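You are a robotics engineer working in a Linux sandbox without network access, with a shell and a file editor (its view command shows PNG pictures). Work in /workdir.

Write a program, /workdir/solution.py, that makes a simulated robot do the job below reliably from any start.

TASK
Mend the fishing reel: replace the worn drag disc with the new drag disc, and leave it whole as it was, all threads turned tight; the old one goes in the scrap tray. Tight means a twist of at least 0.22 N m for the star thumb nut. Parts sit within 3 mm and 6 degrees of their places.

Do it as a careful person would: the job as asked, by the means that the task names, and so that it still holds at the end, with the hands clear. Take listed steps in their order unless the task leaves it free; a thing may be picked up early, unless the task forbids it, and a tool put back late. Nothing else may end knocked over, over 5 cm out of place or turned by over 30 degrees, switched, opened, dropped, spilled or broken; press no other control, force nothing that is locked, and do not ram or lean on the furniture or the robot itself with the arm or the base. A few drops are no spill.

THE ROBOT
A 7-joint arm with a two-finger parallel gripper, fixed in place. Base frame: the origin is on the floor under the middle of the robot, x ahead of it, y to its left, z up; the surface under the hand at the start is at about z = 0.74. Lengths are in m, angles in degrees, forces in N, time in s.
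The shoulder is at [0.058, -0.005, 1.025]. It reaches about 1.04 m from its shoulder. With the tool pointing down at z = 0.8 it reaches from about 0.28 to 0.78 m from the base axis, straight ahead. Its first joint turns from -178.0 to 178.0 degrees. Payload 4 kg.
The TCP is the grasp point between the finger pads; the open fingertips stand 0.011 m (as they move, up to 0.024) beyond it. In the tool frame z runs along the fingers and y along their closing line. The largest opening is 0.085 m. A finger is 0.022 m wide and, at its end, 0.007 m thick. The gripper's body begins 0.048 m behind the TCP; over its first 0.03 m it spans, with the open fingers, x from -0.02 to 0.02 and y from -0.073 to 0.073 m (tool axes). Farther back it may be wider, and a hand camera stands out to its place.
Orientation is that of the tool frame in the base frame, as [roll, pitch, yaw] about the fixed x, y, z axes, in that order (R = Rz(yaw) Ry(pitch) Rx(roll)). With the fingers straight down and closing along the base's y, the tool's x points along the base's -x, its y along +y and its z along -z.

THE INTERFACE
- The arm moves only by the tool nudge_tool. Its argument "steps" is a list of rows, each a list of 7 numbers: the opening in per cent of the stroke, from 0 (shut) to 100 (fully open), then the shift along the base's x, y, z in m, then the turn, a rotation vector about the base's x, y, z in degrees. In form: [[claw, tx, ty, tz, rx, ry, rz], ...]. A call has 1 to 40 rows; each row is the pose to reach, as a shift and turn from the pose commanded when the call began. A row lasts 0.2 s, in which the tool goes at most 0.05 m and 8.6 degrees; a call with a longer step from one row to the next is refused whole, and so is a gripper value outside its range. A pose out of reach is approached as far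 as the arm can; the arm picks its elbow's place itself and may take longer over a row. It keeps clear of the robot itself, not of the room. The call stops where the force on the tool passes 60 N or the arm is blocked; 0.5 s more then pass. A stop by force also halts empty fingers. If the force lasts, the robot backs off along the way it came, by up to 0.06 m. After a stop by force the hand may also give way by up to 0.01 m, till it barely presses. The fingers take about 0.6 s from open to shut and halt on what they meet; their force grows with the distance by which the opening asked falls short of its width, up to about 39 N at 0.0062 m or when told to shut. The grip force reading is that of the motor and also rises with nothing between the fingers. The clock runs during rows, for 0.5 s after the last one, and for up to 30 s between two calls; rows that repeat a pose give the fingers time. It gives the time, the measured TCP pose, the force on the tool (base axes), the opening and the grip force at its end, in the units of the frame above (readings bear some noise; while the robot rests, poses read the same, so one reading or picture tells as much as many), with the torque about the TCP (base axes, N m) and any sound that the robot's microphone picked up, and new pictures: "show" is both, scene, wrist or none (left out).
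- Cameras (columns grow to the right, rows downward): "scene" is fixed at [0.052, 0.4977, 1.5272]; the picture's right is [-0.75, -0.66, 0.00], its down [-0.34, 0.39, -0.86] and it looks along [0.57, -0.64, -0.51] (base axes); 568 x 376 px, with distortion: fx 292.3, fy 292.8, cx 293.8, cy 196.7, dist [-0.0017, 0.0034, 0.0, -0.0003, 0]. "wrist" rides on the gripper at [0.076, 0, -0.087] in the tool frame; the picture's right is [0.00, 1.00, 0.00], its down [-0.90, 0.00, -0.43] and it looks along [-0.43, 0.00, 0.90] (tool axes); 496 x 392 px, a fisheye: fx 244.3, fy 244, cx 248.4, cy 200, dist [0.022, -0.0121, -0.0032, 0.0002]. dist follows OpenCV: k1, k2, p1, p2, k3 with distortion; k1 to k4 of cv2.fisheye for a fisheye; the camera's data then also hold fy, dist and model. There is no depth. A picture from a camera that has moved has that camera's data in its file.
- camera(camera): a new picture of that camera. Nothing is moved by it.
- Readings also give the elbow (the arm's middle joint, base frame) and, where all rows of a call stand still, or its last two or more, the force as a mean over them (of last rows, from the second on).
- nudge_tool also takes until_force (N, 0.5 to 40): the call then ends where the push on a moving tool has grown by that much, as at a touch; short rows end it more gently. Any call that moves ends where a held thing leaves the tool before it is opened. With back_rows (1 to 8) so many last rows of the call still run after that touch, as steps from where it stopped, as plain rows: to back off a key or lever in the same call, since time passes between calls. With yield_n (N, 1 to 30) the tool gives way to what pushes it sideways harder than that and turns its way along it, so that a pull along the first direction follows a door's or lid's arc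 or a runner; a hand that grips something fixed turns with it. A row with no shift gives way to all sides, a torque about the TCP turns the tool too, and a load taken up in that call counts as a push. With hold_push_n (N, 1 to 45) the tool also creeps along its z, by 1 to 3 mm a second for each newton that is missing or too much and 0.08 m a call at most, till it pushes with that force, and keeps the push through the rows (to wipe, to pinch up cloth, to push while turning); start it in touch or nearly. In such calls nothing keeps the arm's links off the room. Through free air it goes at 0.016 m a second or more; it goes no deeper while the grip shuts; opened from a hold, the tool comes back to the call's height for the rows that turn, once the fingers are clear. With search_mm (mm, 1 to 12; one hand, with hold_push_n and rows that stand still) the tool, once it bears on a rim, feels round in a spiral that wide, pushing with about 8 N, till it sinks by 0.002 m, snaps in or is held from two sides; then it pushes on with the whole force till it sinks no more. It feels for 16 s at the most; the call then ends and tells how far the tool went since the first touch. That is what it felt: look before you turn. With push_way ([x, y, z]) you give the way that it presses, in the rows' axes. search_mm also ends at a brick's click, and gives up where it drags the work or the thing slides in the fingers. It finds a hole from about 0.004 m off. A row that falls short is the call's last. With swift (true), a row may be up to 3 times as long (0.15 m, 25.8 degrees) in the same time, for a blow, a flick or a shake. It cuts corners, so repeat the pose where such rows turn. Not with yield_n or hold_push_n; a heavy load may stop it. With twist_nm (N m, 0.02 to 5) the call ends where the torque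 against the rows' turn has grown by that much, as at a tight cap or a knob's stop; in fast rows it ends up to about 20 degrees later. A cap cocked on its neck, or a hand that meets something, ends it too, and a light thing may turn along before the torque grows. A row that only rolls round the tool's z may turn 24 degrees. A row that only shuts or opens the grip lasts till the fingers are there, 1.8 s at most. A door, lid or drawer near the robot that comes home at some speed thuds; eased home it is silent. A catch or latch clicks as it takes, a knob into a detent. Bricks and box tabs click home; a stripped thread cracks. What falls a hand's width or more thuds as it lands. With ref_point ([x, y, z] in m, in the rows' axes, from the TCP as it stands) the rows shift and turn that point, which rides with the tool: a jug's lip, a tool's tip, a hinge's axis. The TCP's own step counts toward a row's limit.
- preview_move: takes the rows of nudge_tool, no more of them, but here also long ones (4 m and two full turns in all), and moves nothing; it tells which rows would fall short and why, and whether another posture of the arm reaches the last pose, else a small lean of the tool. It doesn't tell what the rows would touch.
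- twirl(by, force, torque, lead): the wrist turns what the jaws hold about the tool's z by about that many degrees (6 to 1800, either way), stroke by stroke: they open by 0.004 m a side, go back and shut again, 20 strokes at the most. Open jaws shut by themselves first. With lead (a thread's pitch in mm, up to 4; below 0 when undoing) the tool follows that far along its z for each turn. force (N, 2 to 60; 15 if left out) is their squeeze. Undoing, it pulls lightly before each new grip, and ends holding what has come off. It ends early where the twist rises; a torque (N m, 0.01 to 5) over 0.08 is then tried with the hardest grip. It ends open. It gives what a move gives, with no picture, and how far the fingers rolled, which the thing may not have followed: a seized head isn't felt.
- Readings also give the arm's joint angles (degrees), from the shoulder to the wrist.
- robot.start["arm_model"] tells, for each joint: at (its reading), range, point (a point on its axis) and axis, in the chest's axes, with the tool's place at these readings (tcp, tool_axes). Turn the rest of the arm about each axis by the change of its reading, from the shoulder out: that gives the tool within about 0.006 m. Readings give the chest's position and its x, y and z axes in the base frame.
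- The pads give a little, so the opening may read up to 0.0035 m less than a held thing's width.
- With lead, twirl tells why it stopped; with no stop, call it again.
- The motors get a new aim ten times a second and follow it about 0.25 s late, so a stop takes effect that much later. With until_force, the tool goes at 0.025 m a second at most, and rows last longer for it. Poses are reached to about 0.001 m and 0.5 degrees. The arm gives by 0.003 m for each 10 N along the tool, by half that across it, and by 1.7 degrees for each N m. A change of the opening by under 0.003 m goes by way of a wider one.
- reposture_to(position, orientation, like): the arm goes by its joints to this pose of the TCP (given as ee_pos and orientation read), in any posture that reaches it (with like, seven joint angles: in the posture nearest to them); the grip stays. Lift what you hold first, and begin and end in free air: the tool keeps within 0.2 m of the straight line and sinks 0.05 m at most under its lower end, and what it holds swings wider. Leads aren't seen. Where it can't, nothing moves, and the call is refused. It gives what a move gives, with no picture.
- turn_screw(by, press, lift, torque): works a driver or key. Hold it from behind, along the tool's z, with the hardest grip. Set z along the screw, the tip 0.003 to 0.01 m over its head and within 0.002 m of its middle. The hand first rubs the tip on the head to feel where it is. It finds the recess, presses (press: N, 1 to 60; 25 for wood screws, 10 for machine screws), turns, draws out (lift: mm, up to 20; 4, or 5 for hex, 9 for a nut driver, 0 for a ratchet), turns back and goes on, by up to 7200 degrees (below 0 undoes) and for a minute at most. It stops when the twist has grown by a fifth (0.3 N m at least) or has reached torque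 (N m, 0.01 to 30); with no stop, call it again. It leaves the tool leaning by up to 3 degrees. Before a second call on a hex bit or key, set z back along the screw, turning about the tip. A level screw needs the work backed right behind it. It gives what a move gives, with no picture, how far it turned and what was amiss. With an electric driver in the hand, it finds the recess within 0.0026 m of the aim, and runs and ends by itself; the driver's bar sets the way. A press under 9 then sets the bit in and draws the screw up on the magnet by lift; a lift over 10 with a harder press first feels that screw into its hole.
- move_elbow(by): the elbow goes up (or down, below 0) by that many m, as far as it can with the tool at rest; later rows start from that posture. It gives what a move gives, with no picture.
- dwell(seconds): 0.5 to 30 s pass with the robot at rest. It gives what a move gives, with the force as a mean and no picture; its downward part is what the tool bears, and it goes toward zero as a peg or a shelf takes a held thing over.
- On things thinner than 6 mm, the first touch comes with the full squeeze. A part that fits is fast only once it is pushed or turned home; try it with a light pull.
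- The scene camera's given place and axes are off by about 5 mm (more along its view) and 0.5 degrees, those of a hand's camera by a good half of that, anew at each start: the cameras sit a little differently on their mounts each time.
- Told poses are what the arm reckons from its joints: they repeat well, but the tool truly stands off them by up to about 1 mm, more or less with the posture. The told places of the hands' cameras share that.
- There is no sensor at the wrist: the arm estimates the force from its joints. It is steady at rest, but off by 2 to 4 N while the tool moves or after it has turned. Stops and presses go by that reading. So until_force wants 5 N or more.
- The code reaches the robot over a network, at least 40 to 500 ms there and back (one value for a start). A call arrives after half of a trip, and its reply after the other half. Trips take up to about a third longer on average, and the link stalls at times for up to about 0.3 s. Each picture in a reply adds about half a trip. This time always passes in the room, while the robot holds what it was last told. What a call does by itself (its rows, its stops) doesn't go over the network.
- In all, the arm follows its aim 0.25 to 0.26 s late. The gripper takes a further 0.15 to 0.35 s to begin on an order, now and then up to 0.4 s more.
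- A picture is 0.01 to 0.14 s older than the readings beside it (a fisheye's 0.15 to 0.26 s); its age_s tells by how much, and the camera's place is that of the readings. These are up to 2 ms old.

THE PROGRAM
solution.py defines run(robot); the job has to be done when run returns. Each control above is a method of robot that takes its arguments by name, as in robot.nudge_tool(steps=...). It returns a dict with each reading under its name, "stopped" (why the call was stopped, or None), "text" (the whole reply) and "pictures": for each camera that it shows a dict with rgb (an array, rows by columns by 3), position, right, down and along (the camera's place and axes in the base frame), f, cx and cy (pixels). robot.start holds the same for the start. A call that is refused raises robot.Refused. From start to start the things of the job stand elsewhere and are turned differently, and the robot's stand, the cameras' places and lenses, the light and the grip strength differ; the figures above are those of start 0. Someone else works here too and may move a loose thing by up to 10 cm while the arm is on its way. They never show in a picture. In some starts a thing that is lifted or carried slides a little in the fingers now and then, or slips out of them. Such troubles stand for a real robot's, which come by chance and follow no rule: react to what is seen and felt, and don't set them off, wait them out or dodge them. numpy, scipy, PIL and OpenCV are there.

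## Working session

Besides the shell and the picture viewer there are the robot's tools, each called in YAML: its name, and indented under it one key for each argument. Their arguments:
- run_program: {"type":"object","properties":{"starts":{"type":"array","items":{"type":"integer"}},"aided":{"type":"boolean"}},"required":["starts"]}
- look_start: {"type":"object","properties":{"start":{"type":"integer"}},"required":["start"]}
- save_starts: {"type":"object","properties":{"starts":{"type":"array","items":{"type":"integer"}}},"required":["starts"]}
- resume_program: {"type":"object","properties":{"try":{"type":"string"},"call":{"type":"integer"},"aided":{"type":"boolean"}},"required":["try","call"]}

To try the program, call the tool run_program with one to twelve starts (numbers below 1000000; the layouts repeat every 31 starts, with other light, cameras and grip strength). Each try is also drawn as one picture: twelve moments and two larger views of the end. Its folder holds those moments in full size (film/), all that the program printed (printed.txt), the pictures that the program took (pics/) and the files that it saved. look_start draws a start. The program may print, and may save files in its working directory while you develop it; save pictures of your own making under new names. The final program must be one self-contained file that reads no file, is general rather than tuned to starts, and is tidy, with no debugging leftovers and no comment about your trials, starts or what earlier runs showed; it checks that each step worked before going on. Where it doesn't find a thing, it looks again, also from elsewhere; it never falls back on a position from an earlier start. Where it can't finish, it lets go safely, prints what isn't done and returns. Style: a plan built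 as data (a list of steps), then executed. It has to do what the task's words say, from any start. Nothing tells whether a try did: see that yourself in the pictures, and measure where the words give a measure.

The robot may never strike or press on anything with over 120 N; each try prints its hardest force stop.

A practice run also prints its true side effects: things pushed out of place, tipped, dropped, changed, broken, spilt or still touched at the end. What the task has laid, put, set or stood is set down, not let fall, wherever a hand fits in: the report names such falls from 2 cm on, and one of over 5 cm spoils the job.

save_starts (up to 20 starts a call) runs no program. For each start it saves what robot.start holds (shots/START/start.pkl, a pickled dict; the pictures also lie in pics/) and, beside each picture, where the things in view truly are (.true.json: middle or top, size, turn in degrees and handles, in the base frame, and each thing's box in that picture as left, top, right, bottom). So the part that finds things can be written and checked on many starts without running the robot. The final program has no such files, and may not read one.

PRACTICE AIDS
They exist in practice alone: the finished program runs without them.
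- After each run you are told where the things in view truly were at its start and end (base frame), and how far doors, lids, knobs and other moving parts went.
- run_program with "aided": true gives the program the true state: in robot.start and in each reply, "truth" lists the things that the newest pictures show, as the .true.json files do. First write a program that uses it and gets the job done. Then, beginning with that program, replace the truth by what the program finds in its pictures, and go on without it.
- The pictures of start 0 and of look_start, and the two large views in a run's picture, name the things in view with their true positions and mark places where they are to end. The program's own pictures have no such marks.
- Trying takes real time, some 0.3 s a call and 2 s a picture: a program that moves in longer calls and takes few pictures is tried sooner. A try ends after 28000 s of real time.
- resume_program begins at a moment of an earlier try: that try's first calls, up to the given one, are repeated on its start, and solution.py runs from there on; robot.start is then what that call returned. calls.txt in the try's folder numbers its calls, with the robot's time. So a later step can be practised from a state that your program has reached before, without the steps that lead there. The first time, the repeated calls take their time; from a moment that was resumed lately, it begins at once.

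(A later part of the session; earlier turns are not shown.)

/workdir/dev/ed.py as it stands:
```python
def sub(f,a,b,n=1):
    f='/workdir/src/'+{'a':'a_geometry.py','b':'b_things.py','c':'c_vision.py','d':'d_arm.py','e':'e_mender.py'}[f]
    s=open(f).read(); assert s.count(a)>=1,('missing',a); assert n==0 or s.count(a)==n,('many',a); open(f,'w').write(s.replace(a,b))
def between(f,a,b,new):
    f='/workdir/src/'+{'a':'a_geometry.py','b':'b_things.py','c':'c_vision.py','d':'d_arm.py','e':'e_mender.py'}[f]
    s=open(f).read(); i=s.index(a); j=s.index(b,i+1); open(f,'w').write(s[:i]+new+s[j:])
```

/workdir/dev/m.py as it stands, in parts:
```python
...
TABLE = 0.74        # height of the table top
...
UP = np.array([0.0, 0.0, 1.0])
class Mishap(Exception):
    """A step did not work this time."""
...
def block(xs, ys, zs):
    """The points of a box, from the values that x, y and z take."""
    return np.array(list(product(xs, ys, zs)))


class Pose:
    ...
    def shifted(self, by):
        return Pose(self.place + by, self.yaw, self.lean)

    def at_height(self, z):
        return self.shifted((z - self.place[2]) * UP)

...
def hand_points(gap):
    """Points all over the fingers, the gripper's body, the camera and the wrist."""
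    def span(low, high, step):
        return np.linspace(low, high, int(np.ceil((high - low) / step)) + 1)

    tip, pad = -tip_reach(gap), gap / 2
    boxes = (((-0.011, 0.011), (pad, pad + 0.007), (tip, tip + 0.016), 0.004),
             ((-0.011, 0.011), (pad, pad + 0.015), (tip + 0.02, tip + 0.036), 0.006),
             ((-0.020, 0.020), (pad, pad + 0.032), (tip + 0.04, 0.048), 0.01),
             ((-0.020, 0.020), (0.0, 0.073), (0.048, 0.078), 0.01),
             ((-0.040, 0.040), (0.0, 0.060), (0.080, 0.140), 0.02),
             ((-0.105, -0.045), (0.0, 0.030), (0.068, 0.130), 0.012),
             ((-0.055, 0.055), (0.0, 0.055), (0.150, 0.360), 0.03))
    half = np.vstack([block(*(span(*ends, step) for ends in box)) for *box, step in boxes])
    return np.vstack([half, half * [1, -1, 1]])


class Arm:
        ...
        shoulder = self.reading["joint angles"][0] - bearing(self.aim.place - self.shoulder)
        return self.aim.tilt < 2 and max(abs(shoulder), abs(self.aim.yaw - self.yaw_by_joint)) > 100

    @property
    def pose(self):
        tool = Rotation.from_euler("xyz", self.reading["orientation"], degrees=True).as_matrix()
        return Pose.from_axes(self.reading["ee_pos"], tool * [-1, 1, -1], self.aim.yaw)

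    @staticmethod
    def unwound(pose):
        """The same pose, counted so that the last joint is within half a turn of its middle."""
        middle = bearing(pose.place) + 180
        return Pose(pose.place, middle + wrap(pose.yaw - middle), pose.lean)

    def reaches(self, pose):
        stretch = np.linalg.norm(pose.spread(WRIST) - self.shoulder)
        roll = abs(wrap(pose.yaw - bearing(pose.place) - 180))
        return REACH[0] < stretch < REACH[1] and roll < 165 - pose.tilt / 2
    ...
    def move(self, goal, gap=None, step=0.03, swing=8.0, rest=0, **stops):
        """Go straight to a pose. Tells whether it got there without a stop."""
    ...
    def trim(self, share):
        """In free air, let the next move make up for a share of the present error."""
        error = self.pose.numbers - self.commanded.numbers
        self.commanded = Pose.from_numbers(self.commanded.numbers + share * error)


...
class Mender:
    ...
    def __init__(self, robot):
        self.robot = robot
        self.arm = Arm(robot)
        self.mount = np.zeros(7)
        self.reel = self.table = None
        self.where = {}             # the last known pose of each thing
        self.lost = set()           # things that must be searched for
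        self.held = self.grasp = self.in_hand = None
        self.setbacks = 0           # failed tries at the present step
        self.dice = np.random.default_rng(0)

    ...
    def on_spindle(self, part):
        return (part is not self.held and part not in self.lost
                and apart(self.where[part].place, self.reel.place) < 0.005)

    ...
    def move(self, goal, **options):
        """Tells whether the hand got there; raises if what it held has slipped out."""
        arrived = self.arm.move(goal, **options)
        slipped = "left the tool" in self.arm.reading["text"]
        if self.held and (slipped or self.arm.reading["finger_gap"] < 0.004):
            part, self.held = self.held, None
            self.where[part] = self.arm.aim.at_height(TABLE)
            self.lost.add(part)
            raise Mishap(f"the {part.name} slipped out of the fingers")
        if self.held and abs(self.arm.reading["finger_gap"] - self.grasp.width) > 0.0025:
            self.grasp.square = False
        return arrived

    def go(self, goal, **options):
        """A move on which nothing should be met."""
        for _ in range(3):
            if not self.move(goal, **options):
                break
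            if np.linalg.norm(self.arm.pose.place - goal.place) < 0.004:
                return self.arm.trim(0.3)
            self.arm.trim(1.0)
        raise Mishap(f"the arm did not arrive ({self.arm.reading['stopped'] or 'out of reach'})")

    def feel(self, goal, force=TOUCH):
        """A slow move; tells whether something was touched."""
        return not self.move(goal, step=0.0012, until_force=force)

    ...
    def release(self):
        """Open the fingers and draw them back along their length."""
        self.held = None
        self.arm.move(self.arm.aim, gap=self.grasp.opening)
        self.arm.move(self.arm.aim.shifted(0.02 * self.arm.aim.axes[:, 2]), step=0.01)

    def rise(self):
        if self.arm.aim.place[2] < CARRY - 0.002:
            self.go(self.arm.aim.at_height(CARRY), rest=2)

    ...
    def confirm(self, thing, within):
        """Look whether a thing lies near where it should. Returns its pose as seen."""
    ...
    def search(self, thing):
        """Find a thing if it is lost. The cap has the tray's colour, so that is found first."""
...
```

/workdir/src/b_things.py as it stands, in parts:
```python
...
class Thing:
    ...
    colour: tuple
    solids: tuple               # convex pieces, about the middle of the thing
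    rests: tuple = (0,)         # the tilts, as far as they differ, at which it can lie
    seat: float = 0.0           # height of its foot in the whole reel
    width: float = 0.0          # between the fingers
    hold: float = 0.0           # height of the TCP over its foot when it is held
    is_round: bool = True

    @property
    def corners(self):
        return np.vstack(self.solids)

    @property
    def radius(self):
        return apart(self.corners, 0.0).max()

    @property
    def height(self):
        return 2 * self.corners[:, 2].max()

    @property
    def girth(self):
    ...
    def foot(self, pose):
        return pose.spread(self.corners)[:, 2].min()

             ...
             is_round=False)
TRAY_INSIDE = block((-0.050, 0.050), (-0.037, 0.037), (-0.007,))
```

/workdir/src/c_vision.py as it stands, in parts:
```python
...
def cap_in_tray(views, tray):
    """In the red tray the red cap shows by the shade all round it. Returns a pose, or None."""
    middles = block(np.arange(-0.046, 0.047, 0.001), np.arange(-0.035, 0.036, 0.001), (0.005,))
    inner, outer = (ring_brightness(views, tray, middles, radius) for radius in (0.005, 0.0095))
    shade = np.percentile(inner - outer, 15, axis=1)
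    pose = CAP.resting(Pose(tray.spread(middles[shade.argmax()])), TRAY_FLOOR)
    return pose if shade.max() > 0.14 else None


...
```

```bash
cd /workdir; sed -n 331,800p src/e_mender.py
```

```text
    def choose_grasp(self, part):
        """The cheapest way to hold a part for which the hand has room."""
        pose = self.where[part]
        self.redraw(without=part)
        if self.on_spindle(part):
            return Grasp(self.over_spindle(self.foot(part) + part.hold), part.width, part.width + 0.016)
        well_seen = not (part is CAP and self.in_tray(part))
        margins = MARGINS if self.setbacks % 2 else MARGINS[:-1]
        options = []
        for cost, hand, width, pitch, square in possible_grasps(part, pose):
            square = square and well_seen
            if self.arm.reaches(hand) and self.arm.reaches(hand.at_height(CARRY)):
                cost += 0.02 * abs(wrap(hand.yaw - pose.yaw)) + self.dislike(hand) * (0.1 if square else 1)
                options += [(cost + tight + narrow, margin, Grasp(hand, width, width + slack, pitch, square))
                            for (margin, tight), (slack, narrow) in product(margins, SLACKS)]
        for _, margin, grasp in sorted(options, key=lambda option: option[0]):
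            points = np.vstack([hand_points(grasp.width), hand_points(grasp.opening),
                                hand_points(grasp.opening) + 0.02 * UP])
            if self.table.clear(grasp.hand.spread(points), margin):
                return replace(grasp, hand=self.arm.unwound(grasp.hand))
        self.lost.add(part)
        self.drag_clear(part)
        raise Mishap(f"there was no room to grip the {part.name}")

    def drag_clear(self, part):
        """Draw a hemmed-in part toward more room, with the shut fingertips on its top."""
        pose = self.where[part]
        room = cv2.distanceTransform(np.uint8(self.table.heights < self.foot(part) + 0.003),
                                     cv2.DIST_L2, 5)
        way = max((0.025 * along(yaw) for yaw in range(0, 360, 15)), key=lambda way:
                  self.table.read(room, np.linspace(pose.place, pose.place + way, 5)).sum())
        top = pose.spread(part.corners)[:, 2].max() + tip_reach(0.0)
        for share, more in product((0.0, 0.2, 0.4), (0, 30, -30, 60, -60, 90, -90)):
            hand = Pose(pose.place + share * way, self.reel.yaw + 180 + more).at_height(top)
            if self.arm.reaches(hand) and self.table.clear(hand.spread(hand_points(0.0)), 0.0):
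                self.travel(hand.shifted(0.012 * UP), gap=0.0)
                if self.feel(self.arm.aim.shifted(-0.02 * UP)):
                    self.move(self.arm.aim.shifted(-0.001 * UP))
                    self.move(self.arm.aim.shifted(way), step=0.003, until_force=15)
                return self.rise()

    def close_on(self, part):
        """Shut the fingers, and check that they hold something as wide as the part."""
        self.arm.move(self.arm.aim, gap=0.0, rest=1)
        if abs(self.arm.reading["finger_gap"] - self.grasp.width) > 0.006:
            self.release()
            self.lost.add(part)
            raise Mishap(f"the fingers missed the {part.name}")

    def take_over(self, part):
        hand, pose = self.arm.aim, self.where[part]
        self.held = part
        self.in_hand = Pose.from_axes((pose.place - hand.place) @ hand.axes, hand.axes.T @ pose.axes, 0.0)

    def pick_up(self, part):
        """Take a part from the spindle, or from wherever it lies."""
        if self.held is part:
            return
        self.search(part)
        if part is NUT and self.on_spindle(part):
            return self.unscrew()
        grasp = self.choose_grasp(part)
        if grasp.square and not self.on_spindle(part):
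            self.travel(self.above(self.where[part].place, grasp.hand.yaw, CARRY), gap=grasp.opening)
            self.where[part] = self.confirm(part, 0.012)
            grasp = self.choose_grasp(part)
            self.travel(grasp.hand.shifted(0.065 * UP), gap=grasp.opening)
            self.confirm(part, 0.004)
        self.grasp, hand = grasp, grasp.hand
        ready = hand.shifted(0.02 * hand.axes[:, 2])
        if apart(self.arm.aim.place, ready.place) > 0.001 or abs(self.arm.aim.yaw - ready.yaw) > 1:
            self.travel(ready.at_height(max(CARRY, ready.place[2])), gap=grasp.opening)
        self.go(ready, gap=grasp.opening, step=0.02, rest=1)
        if not self.move(hand, step=0.003, until_force=8) and self.arm.aim.place[2] > hand.place[2] + 0.003:
            self.release()
            self.lost.add(part)
            raise Mishap(f"the fingers met something on their way to the {part.name}")
        self.close_on(part)
        self.take_over(part)
        if not self.move(self.arm.aim.shifted(0.02 * UP), step=0.003, until_force=18):
            self.release()
            self.lost.add(part)
            raise Mishap(f"the {part.name} does not come away")
        if self.arm.aim.place[2] < CARRY:
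            near_axis = apart(hand.place, self.reel.place) < 0.01
            self.go(self.arm.aim.at_height(CARRY), step=0.005 if near_axis else 0.02)

    def choose_placing(self, spots, surface):
        """The hand's pose at which the held part comes down on a spot, as upright as it can."""
        part, grasp = self.held, self.grasp
        self.redraw()
        shut = np.vstack([hand_points(grasp.width), self.in_hand.spread(part.corners)])
        points = np.vstack([shut, hand_points(grasp.opening)])
        options = []
        for more, (askew, extra) in product(range(-180, 180, 15), ((0, 0), (-20, 60), (20, 60))):
            yaw = self.arm.aim.yaw + more
            hand = Pose((0, 0, 0), yaw, np.clip(grasp.pitch + askew, *LEAN_RANGE) * along(yaw + 90)[:2])
            hand = hand.shifted(-hand.spread(self.in_hand.place))
            hand = hand.shifted((surface + 0.001 - hand.spread(shut)[:, 2].min()) * UP)
            extra += 0.03 * abs(more) + self.dislike(hand.shifted(self.reel.place))
            options += [(cost + extra + tight, margin, hand, spot)
                        for (cost, spot), (margin, tight) in product(spots, MARGINS[:2])]
        for _, margin, hand, spot in sorted(options, key=lambda option: option[0]):
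            hand = hand.shifted(spot * [1, 1, 0])
            if (self.arm.reaches(hand) and self.arm.reaches(hand.at_height(CARRY))
                    and self.table.clear(hand.spread(points), margin)):
                return self.arm.unwound(hand)
        raise Mishap(f"there is no room to set the {part.name} down")

    def set_down(self, hand):
        """Lower the held part till it rests, let go of it, and look how it lies."""
        part = self.held
        self.go(hand.shifted(0.014 * UP), step=0.02)
        if not self.feel(hand.shifted(-0.012 * UP)):
            raise Mishap(f"nothing was felt under the {part.name}")
        as_planned = self.grasp.square and hand.tilt == 0 and abs(self.arm.pose.place[2] - hand.place[2]) < 0.0025
        self.where[part] = Pose(hand.spread(self.in_hand.place) - 0.001 * UP, hand.yaw + self.in_hand.yaw)
        self.release()
        self.rise()
        if as_planned:
            with suppress(Mishap):
                self.where[part] = self.confirm(part, 0.003)
        else:
            self.lost.add(part)
        self.search(part)

    def park(self):
        """Set the held part down on a spot of the table that is seen to be bare."""
        for _ in range(4):
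            self.redraw()
            hand = self.choose_placing(self.table.parking_spots(), TABLE)
            spot = hand.spread(self.in_hand.place)
            self.travel(Pose(spot, hand.yaw).at_height(CARRY))
            view = self.look()
            if np.mean(view.sample(view.match(TABLE_BLUE), lattice(spot, TABLE, 0.03, 0.002)) > 0) > 0.85:
                if hand.tilt:
                    self.travel(hand.at_height(CARRY))
                return self.set_down(hand)
            self.table.bare[apart(self.table.points, spot) < 0.04] = 0
        raise Mishap("no bare spot was found on the table")

    def hold_square(self, part):
        """Pick a part up; if it lay awkwardly, set it upright on the table and take it anew."""
        for _ in range(4):
            self.pick_up(part)
            if self.grasp.square:
                return
            self.park()
        raise Mishap(f"the {part.name} does not stay upright")

    # ---- the nut

    def grip_nut(self, yaw_near):
        """Grip the nut on the spindle across two pairs of its arms."""
        nut = self.where[NUT]
        hand = Pose(self.reel.place, yaw_near + wrap(nut.yaw - yaw_near, 60))
        hand = hand.at_height(self.foot(NUT) + NUT.hold - 0.0005)
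        self.grasp = Grasp(hand, NUT.width, 0.060)
        if self.arm.aim.place[2] > hand.place[2] + 0.01 or apart(self.arm.aim.place, hand.place) > 0.004:
            self.travel(hand.at_height(CARRY), gap=self.grasp.opening)
            self.go(hand, step=0.005, until_force=10)
        else:
            self.go(hand)
        self.close_on(NUT)
        return hand

    def sight_nut(self):
        self.redraw()
        self.travel(self.above(self.reel.place, self.reel.yaw + 180, CARRY), gap=OPEN)
        self.where[NUT] = Pose(self.where[NUT].place, self.confirm(NUT, 0.004).yaw)

    def unscrew(self):
        """Undo the nut half a turn at a time, till a light pull lifts it off."""
        self.sight_nut()
        for _ in range(20):
            hand = self.grip_nut(self.over_spindle(CARRY).yaw - 90)
            hand = Pose(hand.place + PITCH / 2 * UP, hand.yaw + 180)
            if not self.arm.move(hand):
                break
            foot = min(self.foot(NUT) + PITCH / 2, THREAD_START)
            self.where[NUT] = hand.at_height(foot + NUT.height / 2)
            self.arm.move(hand.shifted(0.003 * UP))
            if self.arm.pose.place[2] > hand.place[2] + 0.002:
                self.take_over(NUT)
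                if self.move(hand.at_height(CARRY), step=0.003, until_force=12):
                    return
                self.held = None
            self.arm.move(self.arm.aim, gap=self.grasp.opening)
        self.release()
        raise Mishap("the nut did not come off")

    def screw_down(self, yaw):
        """Turn the gripped nut to a yaw, or till it resists, and let go. Tells whether it is tight.

        Friction in the joints can feign a twist. A true one ends as the fingers open: the
        torque reading falls, and the wrist springs on.
        """
        hand = self.arm.aim
        goal = Pose(hand.place - (PITCH + 0.001) * (hand.yaw - yaw) / 360 * UP, yaw)
        twists = []
        if not self.arm.move(goal, swing=4.5, twist_nm=0.5):
            for _ in range(3):
                self.arm.move(Pose(self.arm.aim.place, self.arm.aim.yaw - 3))
                twists.append(self.arm.reading["ft_torque"][2])
        reached, gap = self.arm.pose.yaw, self.arm.reading["finger_gap"]
        self.arm.move(self.arm.aim, gap=self.grasp.opening)
        foot = max(self.foot(NUT) - PITCH * (hand.yaw - reached) / 360, NUT.seat)
        self.where[NUT] = Pose(self.reel.place, reached).at_height(foot + NUT.height / 2)
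        if not twists:
            return False
        felt = np.mean(twists) - self.arm.reading["ft_torque"][2]
        sprung = (reached - self.arm.pose.yaw) / WRIST_GIVE
        prised_open = gap > NUT.width + 0.001
        return (felt + sprung) / 2 > TIGHT or prised_open

    def tighten_nut(self):
        """Screw the nut down by half turns till it holds a twist, and see that it is seated."""
        self.put_on(NUT)
        self.sight_nut()
        end = self.over_spindle(CARRY).yaw - 90
        turned, left = 0.0, 0.0
        while turned < 9 * 360:
            hand = self.grip_nut(end + (left if left > 30 else 180))
            if self.screw_down(end):
                self.release()
                return self.check_seated(NUT)
            left = self.arm.aim.yaw - end
            turned += max(hand.yaw - self.arm.aim.yaw, 30)
        self.unscrew()
        self.park()
        self.lost.add(NUT)
        raise Mishap("the nut did not become tight")

    # ---- the other steps

    def find_reel(self):
        """Find the reel from the scene camera's hint, or else by looking along the table."""
        scene = self.robot.camera(camera="scene")["pictures"]["scene"]
        lookouts = reel_hints(View(scene, np.zeros(7), len(scene["rgb"])))
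        lookouts += [0.55 * along(bearing(self.robot.start["ee_pos"]) + more) for more in (0, 35, -35)]

        def look_over(place):
            self.go(self.above(place, bearing(place) + 180, OVERHEAD), gap=OPEN, rest=2)
            return self.look()

        if self.arm.twisted:
            self.untwist()
        if self.arm.aim.place[2] < OVERHEAD:
            self.go(self.arm.drawn_in(self.arm.aim.at_height(OVERHEAD)))
        for lookout in lookouts:
            view = look_over(lookout)
            for hint in reel_hints(view):
                view = view if apart(hint, view.eye) < 0.06 else look_over(hint)
                self.reel = recognise_reel(view, hint)
                if self.reel:
                    self.table = TableMap(self.reel)
                    return self.table.learn(view)
        raise Mishap("the reel was not found")

    def measure_reel(self):
        """Look at the reel from three sides, to learn its axis and how the camera sits."""
        views = []
        for more in (-110, 0, 110):
            yaw = self.over_spindle(CARRY).yaw + more
            for ahead, z in ((0.05, 0.96), (0.0, CARRY), (0.05, CARRY)):
                station = Pose(self.reel.place + ahead * along(yaw), yaw).at_height(z)
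                self.go(self.arm.drawn_in(station), rest=2)
                views.append(self.look())
        self.mount, self.reel = calibrate(views, self.reel)
        for part in (CAP, NUT, PLATE, WORN_DISC):
            self.where[part] = self.seated(part, self.reel.yaw + 180)
        for thing in (NEW_DISC, TRAY):
            self.where[thing] = Pose(self.reel.spread([-0.11, 0, 0.12]), self.reel.yaw + 180)
            self.lost.add(thing)

    def set_aside(self, part):
        """Take a part off and leave it on the table, out of the way."""
        self.search(part)
        if self.held is part or self.foot(part) > TABLE + 0.003 or apart(self.where[part].place, self.reel.place) < 0.1:
            self.pick_up(part)
            self.park()

    def scrap(self, part):
        """Take a part off and lay it in the scrap tray."""
        self.search(TRAY)
        self.pick_up(part)
        self.redraw()
        self.travel(self.above(self.where[TRAY].place, self.arm.aim.yaw, CARRY))
        tray = self.where[TRAY] = self.confirm(TRAY, 0.02)
        spots = [(1000 * apart(offset, 0.0), tray.spread(offset))
                 for offset in block((-0.02, -0.01, 0, 0.01, 0.02), (-0.01, 0, 0.01), (0,))]
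        hand = self.choose_placing(spots, TRAY_FLOOR)
        self.travel(hand.at_height(CARRY))
        self.confirm(TRAY, 0.006)
        self.set_down(hand)
        if not self.in_tray(part) or self.where[part].tilt > 10:
            raise Mishap(f"the {part.name} does not lie in the tray")

    def put_on(self, part):
        """Slip a part over the spindle, feeling for its hole if it does not go on at once."""
        self.search(part)
        rest = THREAD_START if part is NUT else part.seat
        if self.on_spindle(part) and self.foot(part) < rest + 0.004:
            return
        self.hold_square(part)
        self.sight_spindle()
        top = self.over_spindle(TABLE + SPINDLE[:, 2].max() + part.hold + 0.004)
        self.travel(top.at_height(CARRY))
        for x, y in FEELING:
            if not self.grasp.square:
                break
            hand = Pose(top.spread([x / 1000, y / 1000, 0]), top.yaw)
            self.go(hand, step=0.01, rest=1)
            touched = self.feel(hand.at_height(rest + part.hold - 0.015))
            if touched and self.arm.pose.place[2] < rest + part.hold + 0.004:
                if part is CAP:
                    self.feel(self.arm.aim.shifted(-0.012 * UP), PRESS)
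                self.where[part] = top.at_height(rest + part.height / 2)
                self.release()
                return None if part is NUT else self.check_seated(part)
            self.go(hand, step=0.005)
        self.park()
        self.lost.add(part)
        raise Mishap(f"the {part.name} did not go on the spindle")

    def check_seated(self, part):
        """Seen at a slant, a part that sits too high would appear off the axis."""
        self.where[part] = self.seated(part, self.where[part].yaw)
        self.rise()
        self.go(self.over_spindle(max(CARRY, part.seat + 0.085)), gap=OPEN, rest=2)
        self.confirm(part, 0.003)

    def press_cap(self):
        """Press the cap home with shut fingers, and feel that its top is at the right height."""
        self.put_on(CAP)
        home = self.over_spindle(CAP.seat + CAP.height + tip_reach(0.0))
        self.redraw()
        self.travel(home.shifted(0.012 * UP), gap=0.0)
        self.feel(home.shifted(-0.009 * UP), PRESS)
        error = self.arm.pose.place[2] - home.place[2]
        self.go(home.shifted(0.02 * UP), step=0.01)
        if abs(error) > 0.0025:
            self.lost.add(CAP)
            raise Mishap("the cap is not at its height")
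        self.check_seated(CAP)

    def stand_clear(self):
        self.rise()
        self.go(self.arm.drawn_in(Pose(self.arm.aim.place, self.arm.aim.yaw).at_height(OVERHEAD)), gap=OPEN)

    def give_up(self):
        """Set down what is held, and take the hand away."""
        if self.held:
            with suppress(Mishap, self.robot.Refused):
                self.park()
        with suppress(Mishap, self.robot.Refused):
            if self.held:
                self.feel(self.arm.aim.at_height(TABLE))
                self.release()
            self.stand_clear()


# ---------------------------------------------------------------- the plan

TRIES = 8
PLAN = [
    ("find the reel", Mender.find_reel),
    ("measure the reel", Mender.measure_reel),
    ("find the scrap tray", Mender.search, TRAY),
    ("find the new drag disc", Mender.search, NEW_DISC),
    ("pull the spindle cap off and set it aside", Mender.set_aside, CAP),
    ("unscrew the star thumb nut and set it aside", Mender.set_aside, NUT),
    ("lift the pressure plate off and set it aside", Mender.set_aside, PLATE),
    ("lay the worn drag disc in the scrap tray", Mender.scrap, WORN_DISC),
    ("put the new drag disc on", Mender.put_on, NEW_DISC),
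    ("put the pressure plate back", Mender.put_on, PLATE),
    ("put the star thumb nut back and turn it tight", Mender.tighten_nut),
    ("put the spindle cap back and press it home", Mender.press_cap),
    ("take the hand away", Mender.stand_clear),
]


def run(robot):
    mender = Mender(robot)
    for index, (name, skill, *things) in enumerate(PLAN):
        for mender.setbacks in range(TRIES):
            try:
                skill(mender, *things)
                break
            except (Mishap, robot.Refused) as trouble:
                print(f"Trouble in the step '{name}': {trouble}")
        else:
            mender.give_up()
            print("Not done:", "; ".join(step[0] for step in PLAN[index:]))
            return
    print("The reel is mended, and the worn disc lies in the scrap tray.")
```

```bash
cd /workdir; cat dev/harness.py; echo ------; cat dev/x_drop.py; echo -----; cat dev/lib.py; ls dev; ls runs
```

```text
import pickle, sys, time, traceback
np.set_printoptions(suppress=True,linewidth=170,precision=2)
class Spy:
    def __init__(s, robot):
        s.r=robot; s.start=robot.start; s.Refused=robot.Refused; s.truth={}; s.n=0; s.last=robot.start; s.take(robot.start)
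        s.log=open('log.txt','w')
    def take(s,rep):
        for t in rep.get('truth') or []: s.truth[t['name']]=t
    def say(s,*a):
        __builtins__['print'](*a,file=s.log,flush=True) if isinstance(__builtins__,dict) else __builtins__.print(*a,file=s.log,flush=True)
    def __getattr__(s,name):
        def call(**kw):
            f=sys._getframe(1); st=[]
            while f and f.f_code.co_name not in('run','<module>'):
                if f.f_code.co_name not in('move','go','w','look'): st.append(f.f_code.co_name)
                f=f.f_back
            try: rep=getattr(s.r,name)(**kw)
            except s.Refused as e: s.say('REFUSED',e); raise
            s.n+=1; s.take(rep)
            if name=='camera':
                d=dict(rep['pictures'][kw['camera']]); d.update(truth=rep.get('truth'),known=dict(s.truth),stack=st[::-1],state={k:s.last[k] for k in('ee_pos','orientation','finger_gap')},tag='>'.join(st[::-1]),mount=M[0].mount,reel=M[0].reel and M[0].reel.numbers)
                pickle.dump(d,open(f'v{s.n:04d}.pkl','wb')); s.say(s.n,'PIC','>'.join(st[::-1]))
            elif 'ee_pos' in rep:
                s.last=r=rep
                keys=('clock','ee_pos','orientation','ft_','finger_','joint','elbow','chest','mean force')
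                s.say(s.n,'>'.join(st[::-1][-2:]),r['ee_pos'],r['orientation'],'F',r['ft_force'],'T',r['ft_torque'][2],'g',r['finger_gap'],'j',*[round(a) for a in r['joint angles']],[l[:70] for l in r['text'].split('\n') if not l.startswith(keys)] or '')
            return rep
        return call
M=[]; S=[]
def true_centre(th):
    t=S[0].truth.get(th.name)
    return None if t is None else np.array([*t['centre'][:2],np.mean(t['foot_top_z'])])
def report(tag,th,pose):
    t=S[0].truth.get(th.name)
    S[0].say('  #',tag,th.name,'at',pose.place*1000,'tilt',round(pose.tilt),*(() if t is None else ('err',(pose.place-true_centre(th))*1000,'true tilt',t['tilt'],'dyaw',round(wrap(pose.yaw-t['yaw'],60)))))
def after(cls,name,fn):
    old=getattr(cls,name)
    def w(self,*a,**k):
        pre=set(getattr(self,'lost',()))
        r=old(self,*a,**k); fn(self,r,pre,*a); return r
    setattr(cls,name,w)
    for i,st in enumerate(PLAN):
        if st[1] is old: PLAN[i]=(st[0],w,*st[2:])
after(Mender,'__init__',lambda m,r,p,*a:M.append(m))
after(Outline,'overlap',lambda o,r,p,pose:S[0].say('     overlap',o.thing.name,round(float(r),2),pose.place*1000,round(pose.tilt)))
after(Mender,'confirm',lambda m,r,p,th,w:(report('confirm d=%.1f'%(1000*apart(r.place,m.where[th].place)),th,r)))
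after(Mender,'search',lambda m,r,p,th:th in p and report('found',th,m.where[th]))
def axis(m,tag):
    t=S[0].truth.get('reel spool'); S[0].say('  #',tag,m.reel.place*1000,round(m.reel.yaw,1),t and (m.reel.place-t['centre'])[:2]*1000,'mount',m.mount*[1e3,1e3,1e3,1,1,1,100])
after(Mender,'measure_reel',lambda m,*a:axis(m,'measured'))
after(Mender,'find_reel',lambda m,*a:axis(m,'rough'))
after(Mender,'sight_spindle',lambda m,*a:axis(m,'sighted'))
after(Mender,'choose_grasp',lambda m,g,p,th:S[0].say('  # grasp',th.name,g.hand.numbers*[1e3,1e3,1e3,1,1,1],'pitch',g.pitch,g.square,round(g.opening-g.width,3)))
after(Mender,'close_on',lambda m,r,p,th:S[0].say('  # closed' if th is not NUT else '  closed',th.name,'pulled',(m.arm.pose.place-m.grasp.hand.place)@m.grasp.hand.axes*1000,m.arm.reading['finger_gap']))
_fd=find_dots
def find_dots(v,reel,w):
    d,o=_fd(v,reel,w); S[0].say('     dots',len(d),((d-reel.spread(o)).mean(0)*1000)[:2] if len(d) else ''); return d,o
_print=print
def print(*a):
    _print(*a); S[0].say('  #!!',*a)
_run=run
def run(robot):
    S.append(Spy(robot)); t=time.process_time()
    try: _run(S[0])
    except Exception: print(traceback.format_exc())
    print('cpu',round(time.process_time()-t),'calls',S[0].n,'clock',S[0].last['clock'])
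after(Mender,'sight_bore',lambda m,r,p,c:S[0].say('  # bore',round(float(r),2),-c.axes[:,2]))
_best=Outline.best
def _b(o,poses,fr):
    r=_best(o,poses,fr)
    if sys._getframe(1).f_code.co_name=='resting_pose': S[0].say('     best',round(float(o.score(r))),r.place*1000,r.lean)
    return r
Outline.best=_b
after(Outline,'contrast',lambda o,r,p,pose:S[0].say('     contrast',round(float(r),2)))
def _tr(frame,event,arg):
    if event=='return' and frame.f_code.co_name=='screw_down' and 'felt' in frame.f_locals:
        L=frame.f_locals; print('TWIST',L['twists'],round(L['felt'],2),round(L['sprung'],2),L['gap'],round(L['foot'],4),arg)
_sd=Mender.screw_down
def w(m,yaw):
    sys.setprofile(_tr)
    try: return _sd(m,yaw)
    finally: sys.setprofile(None)
Mender.screw_down=w
------

_pu=Mender.pick_up; DONE=set(); RNG=[]
def pick_up(m,part):
    _pu(m,part)
    if not RNG: RNG.append(np.random.default_rng(int(abs(m.robot.start['ee_pos'][0]*1e4+m.mount[0]*1e7))+SEED))
    f=sys._getframe(1); names=[]
    while f: names.append(f.f_code.co_name); f=f.f_back
    key=(part.name,'put_on' in names)
    if key in DONE or RNG[0].random()>PDROP: DONE.add(key); return
    DONE.add(key); r=RNG[0].uniform(0.008,0.085); a=RNG[0].uniform(-80,80)
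    m.travel(m.over_spindle(CARRY).shifted(r*along(m.reel.yaw+180+a)))
    print('DROP',part.name,round(r*1000),round(a))
    m.arm.move(m.arm.aim,gap=part.width+.012); m.move(m.arm.aim,gap=0.0,rest=3)
Mender.pick_up=pick_up
SEED=0; PDROP=0.6
-----
from m import *
import pickle,glob,sys,time
from vis0 import grid, load
np.set_printoptions(suppress=True,linewidth=170,precision=2)
TH={t.name:t for t in(CAP,NUT,PLATE,WORN_DISC,NEW_DISC,TRAY)}
def view(p,row=226): return View(p,p['mount'],row)
def tc(p,th):
    t=p['known'][th.name]; return np.array([*t['centre'][:2],np.mean(t['foot_top_z'])])
def show(o,pose,sc=1):
    out=[]
    for (v,zoom,shift,_),(shape,patch) in zip(o.patches,o.shapes(pose)):
        im=cv2.warpAffine(v.picture['rgb'],np.c_[zoom*np.eye(2),shift],(160,160),flags=cv2.INTER_CUBIC); e=np.dstack([(patch*127+127).astype(np.uint8)]*3)
        im=(255*(im/255.)**.7).astype(np.uint8)
        cv2.drawContours(e,cv2.findContours(shape.astype(np.uint8),0,1)[0],-1,(255,0,0),1); out.append(cv2.resize(np.vstack([im,e]),None,fx=sc,fy=sc,interpolation=cv2.INTER_AREA))
    return out
def mapimg(t):
    im=cv2.applyColorMap(np.clip((t.heights-TABLE)*1500,0,255).astype(np.uint8),cv2.COLORMAP_VIRIDIS)[...,::-1].copy(); im[t.bare>0]//=2; im[t.bare>0]+=np.array([0,0,100],np.uint8); return im[::-1]
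aided1.py
arm.py
build.sh
ed.py
harness.py
lib.py
lib0.py
m.py
mont.py
p1.py
p2.py
p3.py
p4.py
short.sh
slides.py
spy.py
t1.py
t10.py
t11.py
t12.py
t13.py
t14.py
t2.py
t20.py
t21.py
t22.py
t23.py
t24.py
t25.py
t26.py
t27.py
t28.py
t29.py
t3.py
t4.py
t5.py
t6.py
t7.py
t8.py
t9.py
vis0.py
x_capends.py
x_drop.py
x_flip.py
x_flip2.py
x_tray.py
x_tray2.py
003_start0
004_start0
005_start0
006_start0
007_start0
008_start0
009_start0
010_start0
011_start0
012_start1
012_start2
012_start3
012_start4
013_start0
013_start10
013_start11
013_start12
013_start4
013_start5
013_start6
013_start7
013_start8
013_start9
014_start3
015_start3
016_start3
017_start11
017_start13
017_start14
017_start16
017_start17
017_start21
017_start4
017_start7
018_start13
019_start13
019_start14
019_start4
019_start7
020_start13
020_start14
020_start18
020_start19
020_start4
020_start7
021_start15
021_start20
021_start22
021_start24
021_start28
021_start29
022_start0
022_start1
022_start23
022_start24
022_start25
022_start26
022_start27
022_start30
023_start2
023_start27
023_start3
023_start30
023_start5
023_start6
024_start10
024_start12
024_start14
024_start31
024_start33
024_start36
024_start8
024_start9
025_start10
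025_start14
025_start37
025_start8
```

```bash
cd /workdir; cat > dev/p5.py <<'EOF'
from ed import *
sub('c','np.arange(-0.046, 0.047, 0.001), np.arange(-0.035, 0.036, 0.001)','np.arange(-0.049, 0.050, 0.001), np.arange(-0.036, 0.037, 0.001)')
sub('b','block((-0.050, 0.050), (-0.037, 0.037), (-0.007,))','block((-0.053, 0.053), (-0.040, 0.040), (-0.007,))')
sub('d','''(pad, pad + 0.007), (tip, tip + 0.016), 0.004),
''','''(pad, pad + 0.007), (tip, tip + 0.002), 0.004),
             ((-0.011, 0.011), (pad, pad + 0.012), (tip + 0.005, tip + 0.016), 0.004),
''')
sub('e','self.move(self.arm.aim.shifted(-0.001 * UP))','self.move(self.arm.aim.shifted(-0.003 * UP))')
between('e','    def go(self','    def feel(','''    def go(self, goal, **options):
        """A move on which nothing should be met."""
        for _ in range(3):
            if self.move(goal, **options):
                close = np.linalg.norm(self.arm.pose.place - goal.place) < 0.004
                self.arm.trim(0.3 if close else 1.0)
                if close:
                    return
            elif not self.arm.lost_its_load:
                break
        raise Mishap(f"the arm did not arrive ({self.arm.reading['stopped'] or 'out of reach'})")

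''')
sub('e','''        slipped = "left the tool" in self.arm.reading["text"]
        if self.held and (slipped or self.arm.reading["finger_gap"] < 0.004):
            part, self.held = self.held, None
            self.where[part] = self.arm.aim.at_height(TABLE)
            self.lost.add(part)
''','''        if self.held and (self.arm.lost_its_load or self.arm.reading["finger_gap"] < 0.004):
            part, self.held = self.held, None
            self.where[part] = self.arm.aim.at_height(TABLE)
            self.lost.add(part)
            self.fallen.add(part)
''')
sub('d','''    @staticmethod
    def unwound''','''    @property
    def lost_its_load(self):
        return "left the tool" in self.reading["text"]

    @staticmethod
    def unwound''')
sub('e','''        self.held = self.grasp = self.in_hand = None
''','''        self.fallen = set()         # parts that slipped and have not been picked up since
        self.held = self.grasp = self.in_hand = None
''')
sub('e','''        self.held = part
        self.in_hand =''','''        self.held = part
        self.fallen.discard(part)
        self.in_hand =''')
sub('e','''        self.release()
        self.rise()
        if as_planned:
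            with suppress(Mishap):
                self.where[part] = self.confirm(part, 0.003)
        else:
            self.lost.add(part)
        self.search(part)
''','''        self.lost.add(part)
        self.release()
        self.rise()
        if as_planned:
            with suppress(Mishap):
                self.where[part] = self.confirm(part, 0.003)
                self.lost.remove(part)
        self.search(part)
''')
sub('e','if self.on_spindle(part) and self.foot(part) < rest + 0.004:','if self.on_spindle(part) and self.foot(part) < rest + 0.004 and part not in self.fallen:')
EOF
python3 dev/p5.py; grep -n "left the tool" runs/*/log.txt | head -40 | cut -c1-260
```

```text
runs/012_start4/log.txt:165:154 put>move t 308.5 [0.4859, -0.2568, 0.8958] [179.9, 0.4, -171.9] F [0.3, 0.5, -1.3] T -0.27 g 0.0 30.5 j 37.8 -119.1 ['heard: thud', 'stopped in row 22: the held thing left the tool; the commanded pose is now the measured one']
runs/013_start0/log.txt:63:63 move t 90.4 [0.4826, 0.1364, 0.8949] [-180.0, -0.3, -0.2] F [0.8, 0.0, -1.3] T -0.09 g 0.0 29.9 j -12.3 -24.9 ['stopped in row 5: the held thing left the tool; the commanded pose is now the measured one']
runs/013_start7/log.txt:30:30 move t 48.6 [0.5871, 0.398, 0.8949] [180.0, -0.1, 151.3] F [-0.6, -0.3, 1.8] T -0.09 g 0.0 29.8 j -36.1 101.5 ['heard: thud', 'stopped in row 4: the held thing left the tool; the commanded pose is now the measured one']
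runs/013_start9/log.txt:47:47 move t 63.5 [0.48, 0.426, 0.8947] [179.9, 0.1, 146.3] F [3.3, -1.5, -0.3] T -0.02 g 0.0 22.8 j -25.1 88.6 ['stopped in row 3: the held thing left the tool; the commanded pose is now the measured one']
runs/013_start9/log.txt:65:65 move t 89.4 [0.5266, 0.3961, 0.8945] [-180.0, -0.1, 146.5] F [0.0, -0.9, -0.8] T -0.11 g 0.0 24.1 j -26.5 93.9 ['heard: thud', 'stopped in row 3: the held thing left the tool; the commanded pose is now the measured one']
runs/017_start13/log.txt:214:174 park>travel [0.4204, -0.11, 0.8947] [179.7, -0.2, 89.5] F [0.4, -0.5, 0.3] T -0.02 g 0.0 j -45 82 ['heard: thud', 'stopped in row 8: the held thing left the tool; the commanded pose is ']
runs/019_start13/log.txt:446:331 sight_spindle>travel [0.4847, -0.0296, 0.8946] [180.0, 0.3, -0.1] F [-0.7, -0.4, 0.2] T 0.04 g 0.0 j 15 12 ['heard: thud', 'stopped in row 6: the held thing left the tool; the commanded pose is ']
runs/019_start4/log.txt:92:70 park>travel [0.4701, -0.1497, 0.8951] [-179.9, -0.1, -15.0] F [0.0, 0.5, -0.9] T -0.04 g 0.0 j 0 5 ['stopped in row 7: the held thing left the tool; the commanded pose is ']
runs/021_start20/log.txt:216:173 fake_flip>pick_up [0.6243, 0.2263, 0.8877] [-179.8, 39.6, -45.0] F [-0.4, 0.2, 2.2] T -0.17 g 0.0 j 10 70 16 27 -45 109 -52 ['stopped in row 6: the held thing left the tool; the commanded pose is ']
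runs/021_start20/log.txt:370:274 sight_spindle>travel [0.5044, 0.3217, 0.895] [179.6, -0.1, 44.8] F [0.3, 0.3, 1.5] T -0.18 g 0.0 j 44 40 14 78 -10 63 16 ['heard: thud', 'stopped in row 7: the held thing left the tool; the commanded pose is ']
runs/021_start22/log.txt:252:200 park>travel [0.4143, 0.4595, 0.8953] [-180.0, 0.0, 45.2] F [0.8, -0.6, -2.0] T 0.01 g 0.0 j 69 46 34 70 -25 70 10 ['stopped in row 8: the held thing left the tool; the commanded pose is ']
runs/021_start22/log.txt:367:270 hold_square>pick_up [0.4071, 0.5094, 0.8867] [179.6, 40.0, 134.9] F [1.0, 0.2, 0.9] T -0.12 g 0.0 j 80 65 24 43 16 90 67 ['stopped in row 6: the held thing left the tool; the commanded pose is ']
runs/021_start22/log.txt:450:325 park>travel [0.3897, 0.3368, 0.8951] [173.4, 0.3, -45.7] F [-1.2, -0.7, -1.2] T 0.04 g 0.0 j 77 44 57 89 -36 74 -60 ['stopped in row 18: the held thing left the tool; the commanded pose is']
runs/021_start28/log.txt:215:172 park>travel [0.5132, 0.2202, 0.8938] [179.9, 0.3, 135.7] F [-1.2, 1.7, 1.5] T 0.05 g 0.0 j 27 34 2 88 -1 57 110 ['heard: thud', 'stopped in row 8: the held thing left the tool; the commanded pose is ']
runs/021_start28/log.txt:327:251 sight_spindle>travel [0.5052, 0.3223, 0.8943] [-179.8, 0.2, 45.0] F [-1.7, -2.3, -0.1] T -0.1 g 0.0 j 54 43 34 78 -25 67 28 ['heard: thud', 'stopped in row 7: the held thing left the tool; the commanded pose is ']
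runs/021_start29/log.txt:243:194 park>set_down [0.4679, 0.2919, 0.7783] [179.5, -69.9, -75.3] F [6.0, -2.7, -1.2] T -0.95 g 0.0 j 68 84 27 46 22 102 -134 ['stopped in row 6: the held thing left the tool; the commanded pose is ']
runs/022_start0/log.txt:557:420 sight_spindle>travel [0.5403, -0.0348, 0.8947] [179.8, -0.2, -38.7] F [-2.4, -1.7, 0.3] T -0.24 g 0.0 j -1 32 5 93 -3 56 -32 ['heard: thud', 'stopped in row 12: the held thing left the tool; the commanded pose is']
runs/022_start23/log.txt:342:264 park>travel [0.2318, 0.4411, 0.8945] [-179.7, -37.1, -15.1] F [3.3, -1.6, 1.1] T 0.11 g 0.0 j 113 42 36 96 17 55 -109 ['heard: thud', 'stopped in row 7: the held thing left the tool; the commanded pose is ']
runs/022_start23/log.txt:632:468 pick_up>travel [0.2326, 0.5473, 0.8948] [-179.8, -0.1, 89.9] F [-2.1, -0.9, -0.7] T -0.03 g 0.0 j 63 44 -18 71 14 67 8 ['heard: thud', 'stopped in row 6: the held thing left the tool; the commanded pose is ']
runs/022_start23/log.txt:675:500 park>travel [0.2049, 0.4518, 0.8953] [-175.1, 8.2, 142.1] F [-4.5, 1.5, 2.5] T -0.18 g 0.0 j 60 39 -27 85 22 70 49 ['heard: thud', 'stopped in row 7: the held thing left the tool; the commanded pose is ']
runs/023_start30/log.txt:281:214 pick_up>pick_up [0.1542, 0.5521, 0.8958] [-179.4, -69.9, 164.5] F [-0.1, 0.9, -4.0] T 0.06 g 0.0 j 28 78 -60 68 -8 71 107 ['stopped in row 5: the held thing left the tool; the commanded pose is ']
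runs/023_start30/log.txt:508:350 put_on>travel [0.0785, 0.5921, 0.8963] [-180.0, -0.1, 90.4] F [-1.5, -3.0, 0.7] T -0.34 g 0.0 j 74 49 -32 65 25 72 -14 ['stopped in row 4: the held thing left the tool; the commanded pose is ']
runs/025_start37/log.txt:280:188 look_from>travel [0.4176, 0.3792, 0.7841] [179.6, 0.0, 120.0] F [-1.0, -0.2, 0.3] T -0.15 g 0.0 j 41 46 -9 90 10 44 66 ['stopped in row 1: the held thing left the tool; the commanded pose is ']
runs/025_start37/log.txt:281:  #!! Trouble in the step 'play': the arm did not arrive (stopped in row 1: the held thing left the tool; the commanded pose is now the measured one)
```

```bash
cd /workdir; ls runs/022_start25; cat runs/022_start25/printed.txt; cut -c1-200 runs/022_start25/log.txt | grep -v "^[0-9]* [a-z_>]* \[" | head -120
```

```text
calls.txt
film
film.png
log.txt
pics
printed.txt
solution.py
v0001.pkl
v0004.pkl
v0006.pkl
v0008.pkl
v0010.pkl
v0012.pkl
v0014.pkl
v0016.pkl
v0018.pkl
v0020.pkl
v0022.pkl
v0025.pkl
v0029.pkl
v0031.pkl
v0035.pkl
v0039.pkl
v0041.pkl
v0043.pkl
v0045.pkl
v0047.pkl
v0049.pkl
v0051.pkl
v0053.pkl
v0057.pkl
v0061.pkl
v0063.pkl
v0065.pkl
v0067.pkl
v0069.pkl
v0077.pkl
v0083.pkl
v0085.pkl
v0182.pkl
v0186.pkl
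v0190.pkl
v0194.pkl
v0196.pkl
v0198.pkl
v0211.pkl
v0215.pkl
v0219.pkl
v0223.pkl
v0227.pkl
v0229.pkl
v0242.pkl
v0246.pkl
v0250.pkl
v0252.pkl
v0256.pkl
v0260.pkl
v0263.pkl
v0266.pkl
v0273.pkl
v0275.pkl
v0281.pkl
v0283.pkl
v0286.pkl
v0293.pkl
v0302.pkl
v0304.pkl
v0307.pkl
v0318.pkl
v0322.pkl
v0326.pkl
v0330.pkl
v0333.pkl
v0340.pkl
v0351.pkl
v0363.pkl
v0365.pkl
v0369.pkl
v0374.pkl
v0378.pkl
v0382.pkl
v0392.pkl
v0400.pkl
v0402.pkl
v0404.pkl
v0406.pkl
v0409.pkl
v0416.pkl
v0424.pkl
v0518.pkl
v0520.pkl
v0523.pkl
v0530.pkl
v0539.pkl
v0544.pkl
DROP star thumb nut 38 34
Trouble in the step 'unscrew the star thumb nut and set it aside': the star thumb nut slipped out of the fingers
DROP pressure plate 42 -39
Trouble in the step 'lift the pressure plate off and set it aside': the pressure plate slipped out of the fingers
DROP worn drag disc 79 -31
Trouble in the step 'lay the worn drag disc in the scrap tray': the worn drag disc slipped out of the fingers
DROP pressure plate 22 73
Trouble in the step 'put the pressure plate back': the pressure plate slipped out of the fingers
DROP star thumb nut 26 -55
Trouble in the step 'put the star thumb nut back and turn it tight': the star thumb nut slipped out of the fingers
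TWIST [0.42, 0.37, 0.3] 0.07 0.0 0.0432 0.8394338594088037
TWIST [0.33, 0.39, 0.43] 0.0 -0.06 0.0432 0.833627192742137
TWIST [0.52, 0.49, 0.8] 0.24 0.41 0.0432 0.833
TWIST [0.49, 0.79, 0.79] 0.65 0.76 0.0436 0.833
The reel is mended, and the worn disc lies in the scrap tray.
cpu 38 calls 545 clock 1246.5
1 PIC find_reel
4 PIC find_reel>look_over
  # rough [561. 450. 740.] 45.0 [3. 4.] mount [0. 0. 0. 0. 0. 0. 0.]
6 PIC measure_reel
8 PIC measure_reel
10 PIC measure_reel
12 PIC measure_reel
14 PIC measure_reel
16 PIC measure_reel
18 PIC measure_reel
20 PIC measure_reel
22 PIC measure_reel
     dots 4 [ 0.21 -8.62]
     dots 3 [-0.08 -8.42]
     dots 3 [-0.09 -8.3 ]
     dots 6 [ 0.99 -0.97]
     dots 4 [ 1.11 -0.91]
     dots 6 [ 1.14 -1.64]
     dots 4 [-6.24 -3.32]
     dots 3 [-6.02 -2.9 ]
     dots 3 [-5.5  -2.82]
  # measured [559.09 445.48 740.  ] 45.2 [ 1.09 -0.52] mount [-1.48  3.2   0.49  0.33 -0.52  0.16 -0.07]
25 PIC search>look_from
29 PIC search>look_from
31 PIC search>look_from
35 PIC search>look_from
39 PIC search>look_from
41 PIC search>look_from
43 PIC search>look_from
45 PIC search>look_from
47 PIC search>look_from
     overlap scrap tray 0.95 [590.73 251.73 753.5 ] 3
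49 PIC search>look_from
51 PIC search>look_from
53 PIC search>look_from
     overlap scrap tray 0.95 [592.11 251.98 754.  ] 3
     best 21065 [592.23 251.98 751.  ] [0. 0.]
  # found scrap tray at [592.23 251.98 751.  ] tilt 0 err [ 0.23 -0.02  0.  ] true tilt 0 dyaw 0
57 PIC search>look_from
61 PIC search>look_from
63 PIC search>look_from
     overlap new drag disc 0.98 [404.76 355.39 747.  ] 2
65 PIC search>look_from
67 PIC search>look_from
69 PIC search>look_from
     overlap new drag disc 0.98 [404.64 355.39 748.17] 9
     overlap new drag disc 0.98 [404.64 355.39 747.67] 8
     overlap new drag disc 0.98 [404.64 355.52 748.  ] 7
     best 9672 [405.01 355.02 744.5 ] [0. 0.]
  # found new drag disc at [405.01 355.02 744.5 ] tilt 0 err [ 1.01 -0.98  0.  ] true tilt 0 dyaw -30
  # grasp spindle cap [559.09 445.48 875.5  225.24   0.     0.  ] pitch 0.0 True 0.016
  # closed spindle cap pulled [-0.59 -0.28  0.1 ] 0.016
77 PIC set_aside>park
83 PIC set_aside>park>set_down>confirm
     overlap spindle cap 0.95 [384.87 448.88 747.5 ] 0
  # confirm d=1.1 spindle cap at [384.87 448.88 747.5 ] tilt 0 err [-0.13 -1.12 -0.  ] true tilt 0 dyaw -30
85 PIC set_aside>pick_up>pick_up>unscrew>sight_nut>confirm
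     overlap star thumb nut 0.81 [559.21 445.86 839.  ] 0
  # confirm d=0.4 star thumb nut at [559.21 445.86 839.  ] tilt 0 err [ 1.21 -0.14  0.  ] true tilt 0 dyaw 1
  closed star thumb nut pulled [-0.13  0.26  0.4 ] 0.0436
  closed star thumb nut pulled [0.08 0.33 0.1 ] 0.0436
  closed star thumb nut pulled [-0.49  0.34  0.4 ] 0.0432
  closed star thumb nut pulled [ 0.08  0.33 -0.1 ] 0.0432
  closed star thumb nut pulled [-0.06  0.33  0.4 ] 0.0432
  closed star thumb nut pulled [-0.49  0.34  0.1 ] 0.0432
  closed star thumb nut pulled [ 0.22  0.33 -0.5 ] 0.0436
  closed star thumb nut pulled [0.36 0.33 0.2 ] 0.0436
  closed star thumb nut pulled [0.08 0.61 0.3 ] 0.0436
  closed star thumb nut pulled [0.64 0.32 0.2 ] 0.0432
  closed star thumb nut pulled [-0.56  0.27 -0.7 ] 0.0432
  closed star thumb nut pulled [-0.06  0.19  0.7 ] 0.0432
  closed star thumb nut pulled [0.36 0.47 0.1 ] 0.0432
  #!! DROP star thumb nut 38 34
  #!! Trouble in the step 'unscrew the star thumb nut and set it aside': the star thumb nut slipped out of the fingers
182 PIC set_aside>search>look_from
186 PIC set_aside>search>look_from
190 PIC set_aside>search>look_from
     overlap star thumb nut 0.58 [502.01 276.18 746.  ] 6
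194 PIC set_aside>search>look_from
196 PIC set_aside>search>look_from
198 PIC set_aside>search>look_from
     overlap star thumb nut 0.81 [501.63 277.68 745.5 ] 6
     best 5146 [501.88 277.55 746.  ] [0. 0.]
  # found star thumb nut at [501.88 277.55 746.  ] tilt 180 err [ 0.88 -0.45  0.  ] true tilt 180 dyaw 0
  # grasp pressure plate [559.09 445.48 850.   225.24   0.     0.  ] pitch 0.0 True 0.016
  # closed pressure plate pulled [-0.17 -0.15  0.3 ] 0.0241
  #!! DROP pressure plate 42 -39
  #!! Trouble in the step 'lift the pressure plate off and set it aside': the pressure plate slipped out of the fingers
211 PIC set_aside>search>look_from
215 PIC set_aside>search>look_from
219 PIC set_aside>search>look_from
     overlap pressure plate 0.91 [445.17 417.9  748.  ] 4
223 PIC set_aside>search>look_from
227 PIC set_aside>search>look_from
229 PIC set_aside>search>look_from
     overlap pressure plate 0.97 [444.29 418.02 748.67] 3
     overlap pressure plate 0.28 [555.54 242.52 755.5 ] 45
     best 8365 [444.79 417.9  746.5 ] [0. 0.]
  # found pressure plate at [444.79 417.9  746.5 ] tilt 0 err [ 0.79 -0.1   0.  ] true tilt 0 dyaw 8
  # grasp worn drag disc [559.09 445.48 836.   225.24   0.     0.  ] pitch 0.0 True 0.016
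  # closed worn drag disc pulled [ 0.12 -0.29 -0.2 ] 0.038
  #!! DROP worn drag disc 79 -31
  #!! Trouble in the step 'lay the worn drag disc in the scrap tray': the worn drag disc slipped out of the fingers
242 PIC scrap>pick_up>pick_up>search>look_from
246 PIC scrap>pick_up>pick_up>search>look_from
250 PIC scrap>pick_up>pick_up>search>look_from
     overlap worn drag disc 0.94 [436.62 370.34 747.33] 10
     overlap worn drag disc 0.48 [509.24 492.47 741.5 ] 56
     overlap worn drag disc 0.49 [450.24 416.97 738.83] 96
252 PIC scrap>pick_up>pick_up>search>look_from
256 PIC scrap>pick_up>pick_up>search>look_from
260 PIC scrap>pick_up>pick_up>search>look_from
     overlap worn drag disc 0.97 [436.12 370.84 747.  ] 12
     overlap worn drag disc 0.68 [481.12 434.84 751.  ] 64
     overlap worn drag disc 0.84 [383.49 168.47 836.  ] 36
     best 9818 [436.37 370.97 744.5 ] [0. 0.]
     best 9989 [436.24 370.84 747.  ] [5.67 9.31]
  # found worn drag disc at [436.37 370.97 744.5 ] tilt 0 err [ 0.37 -0.03  0.  ] true tilt 0 dyaw 17
  # grasp worn drag disc [436.37 370.97 765.   225.24   0.     0.  ] pitch 0.0 True 0.016
263 PIC scrap>pick_up>pick_up>confirm
```

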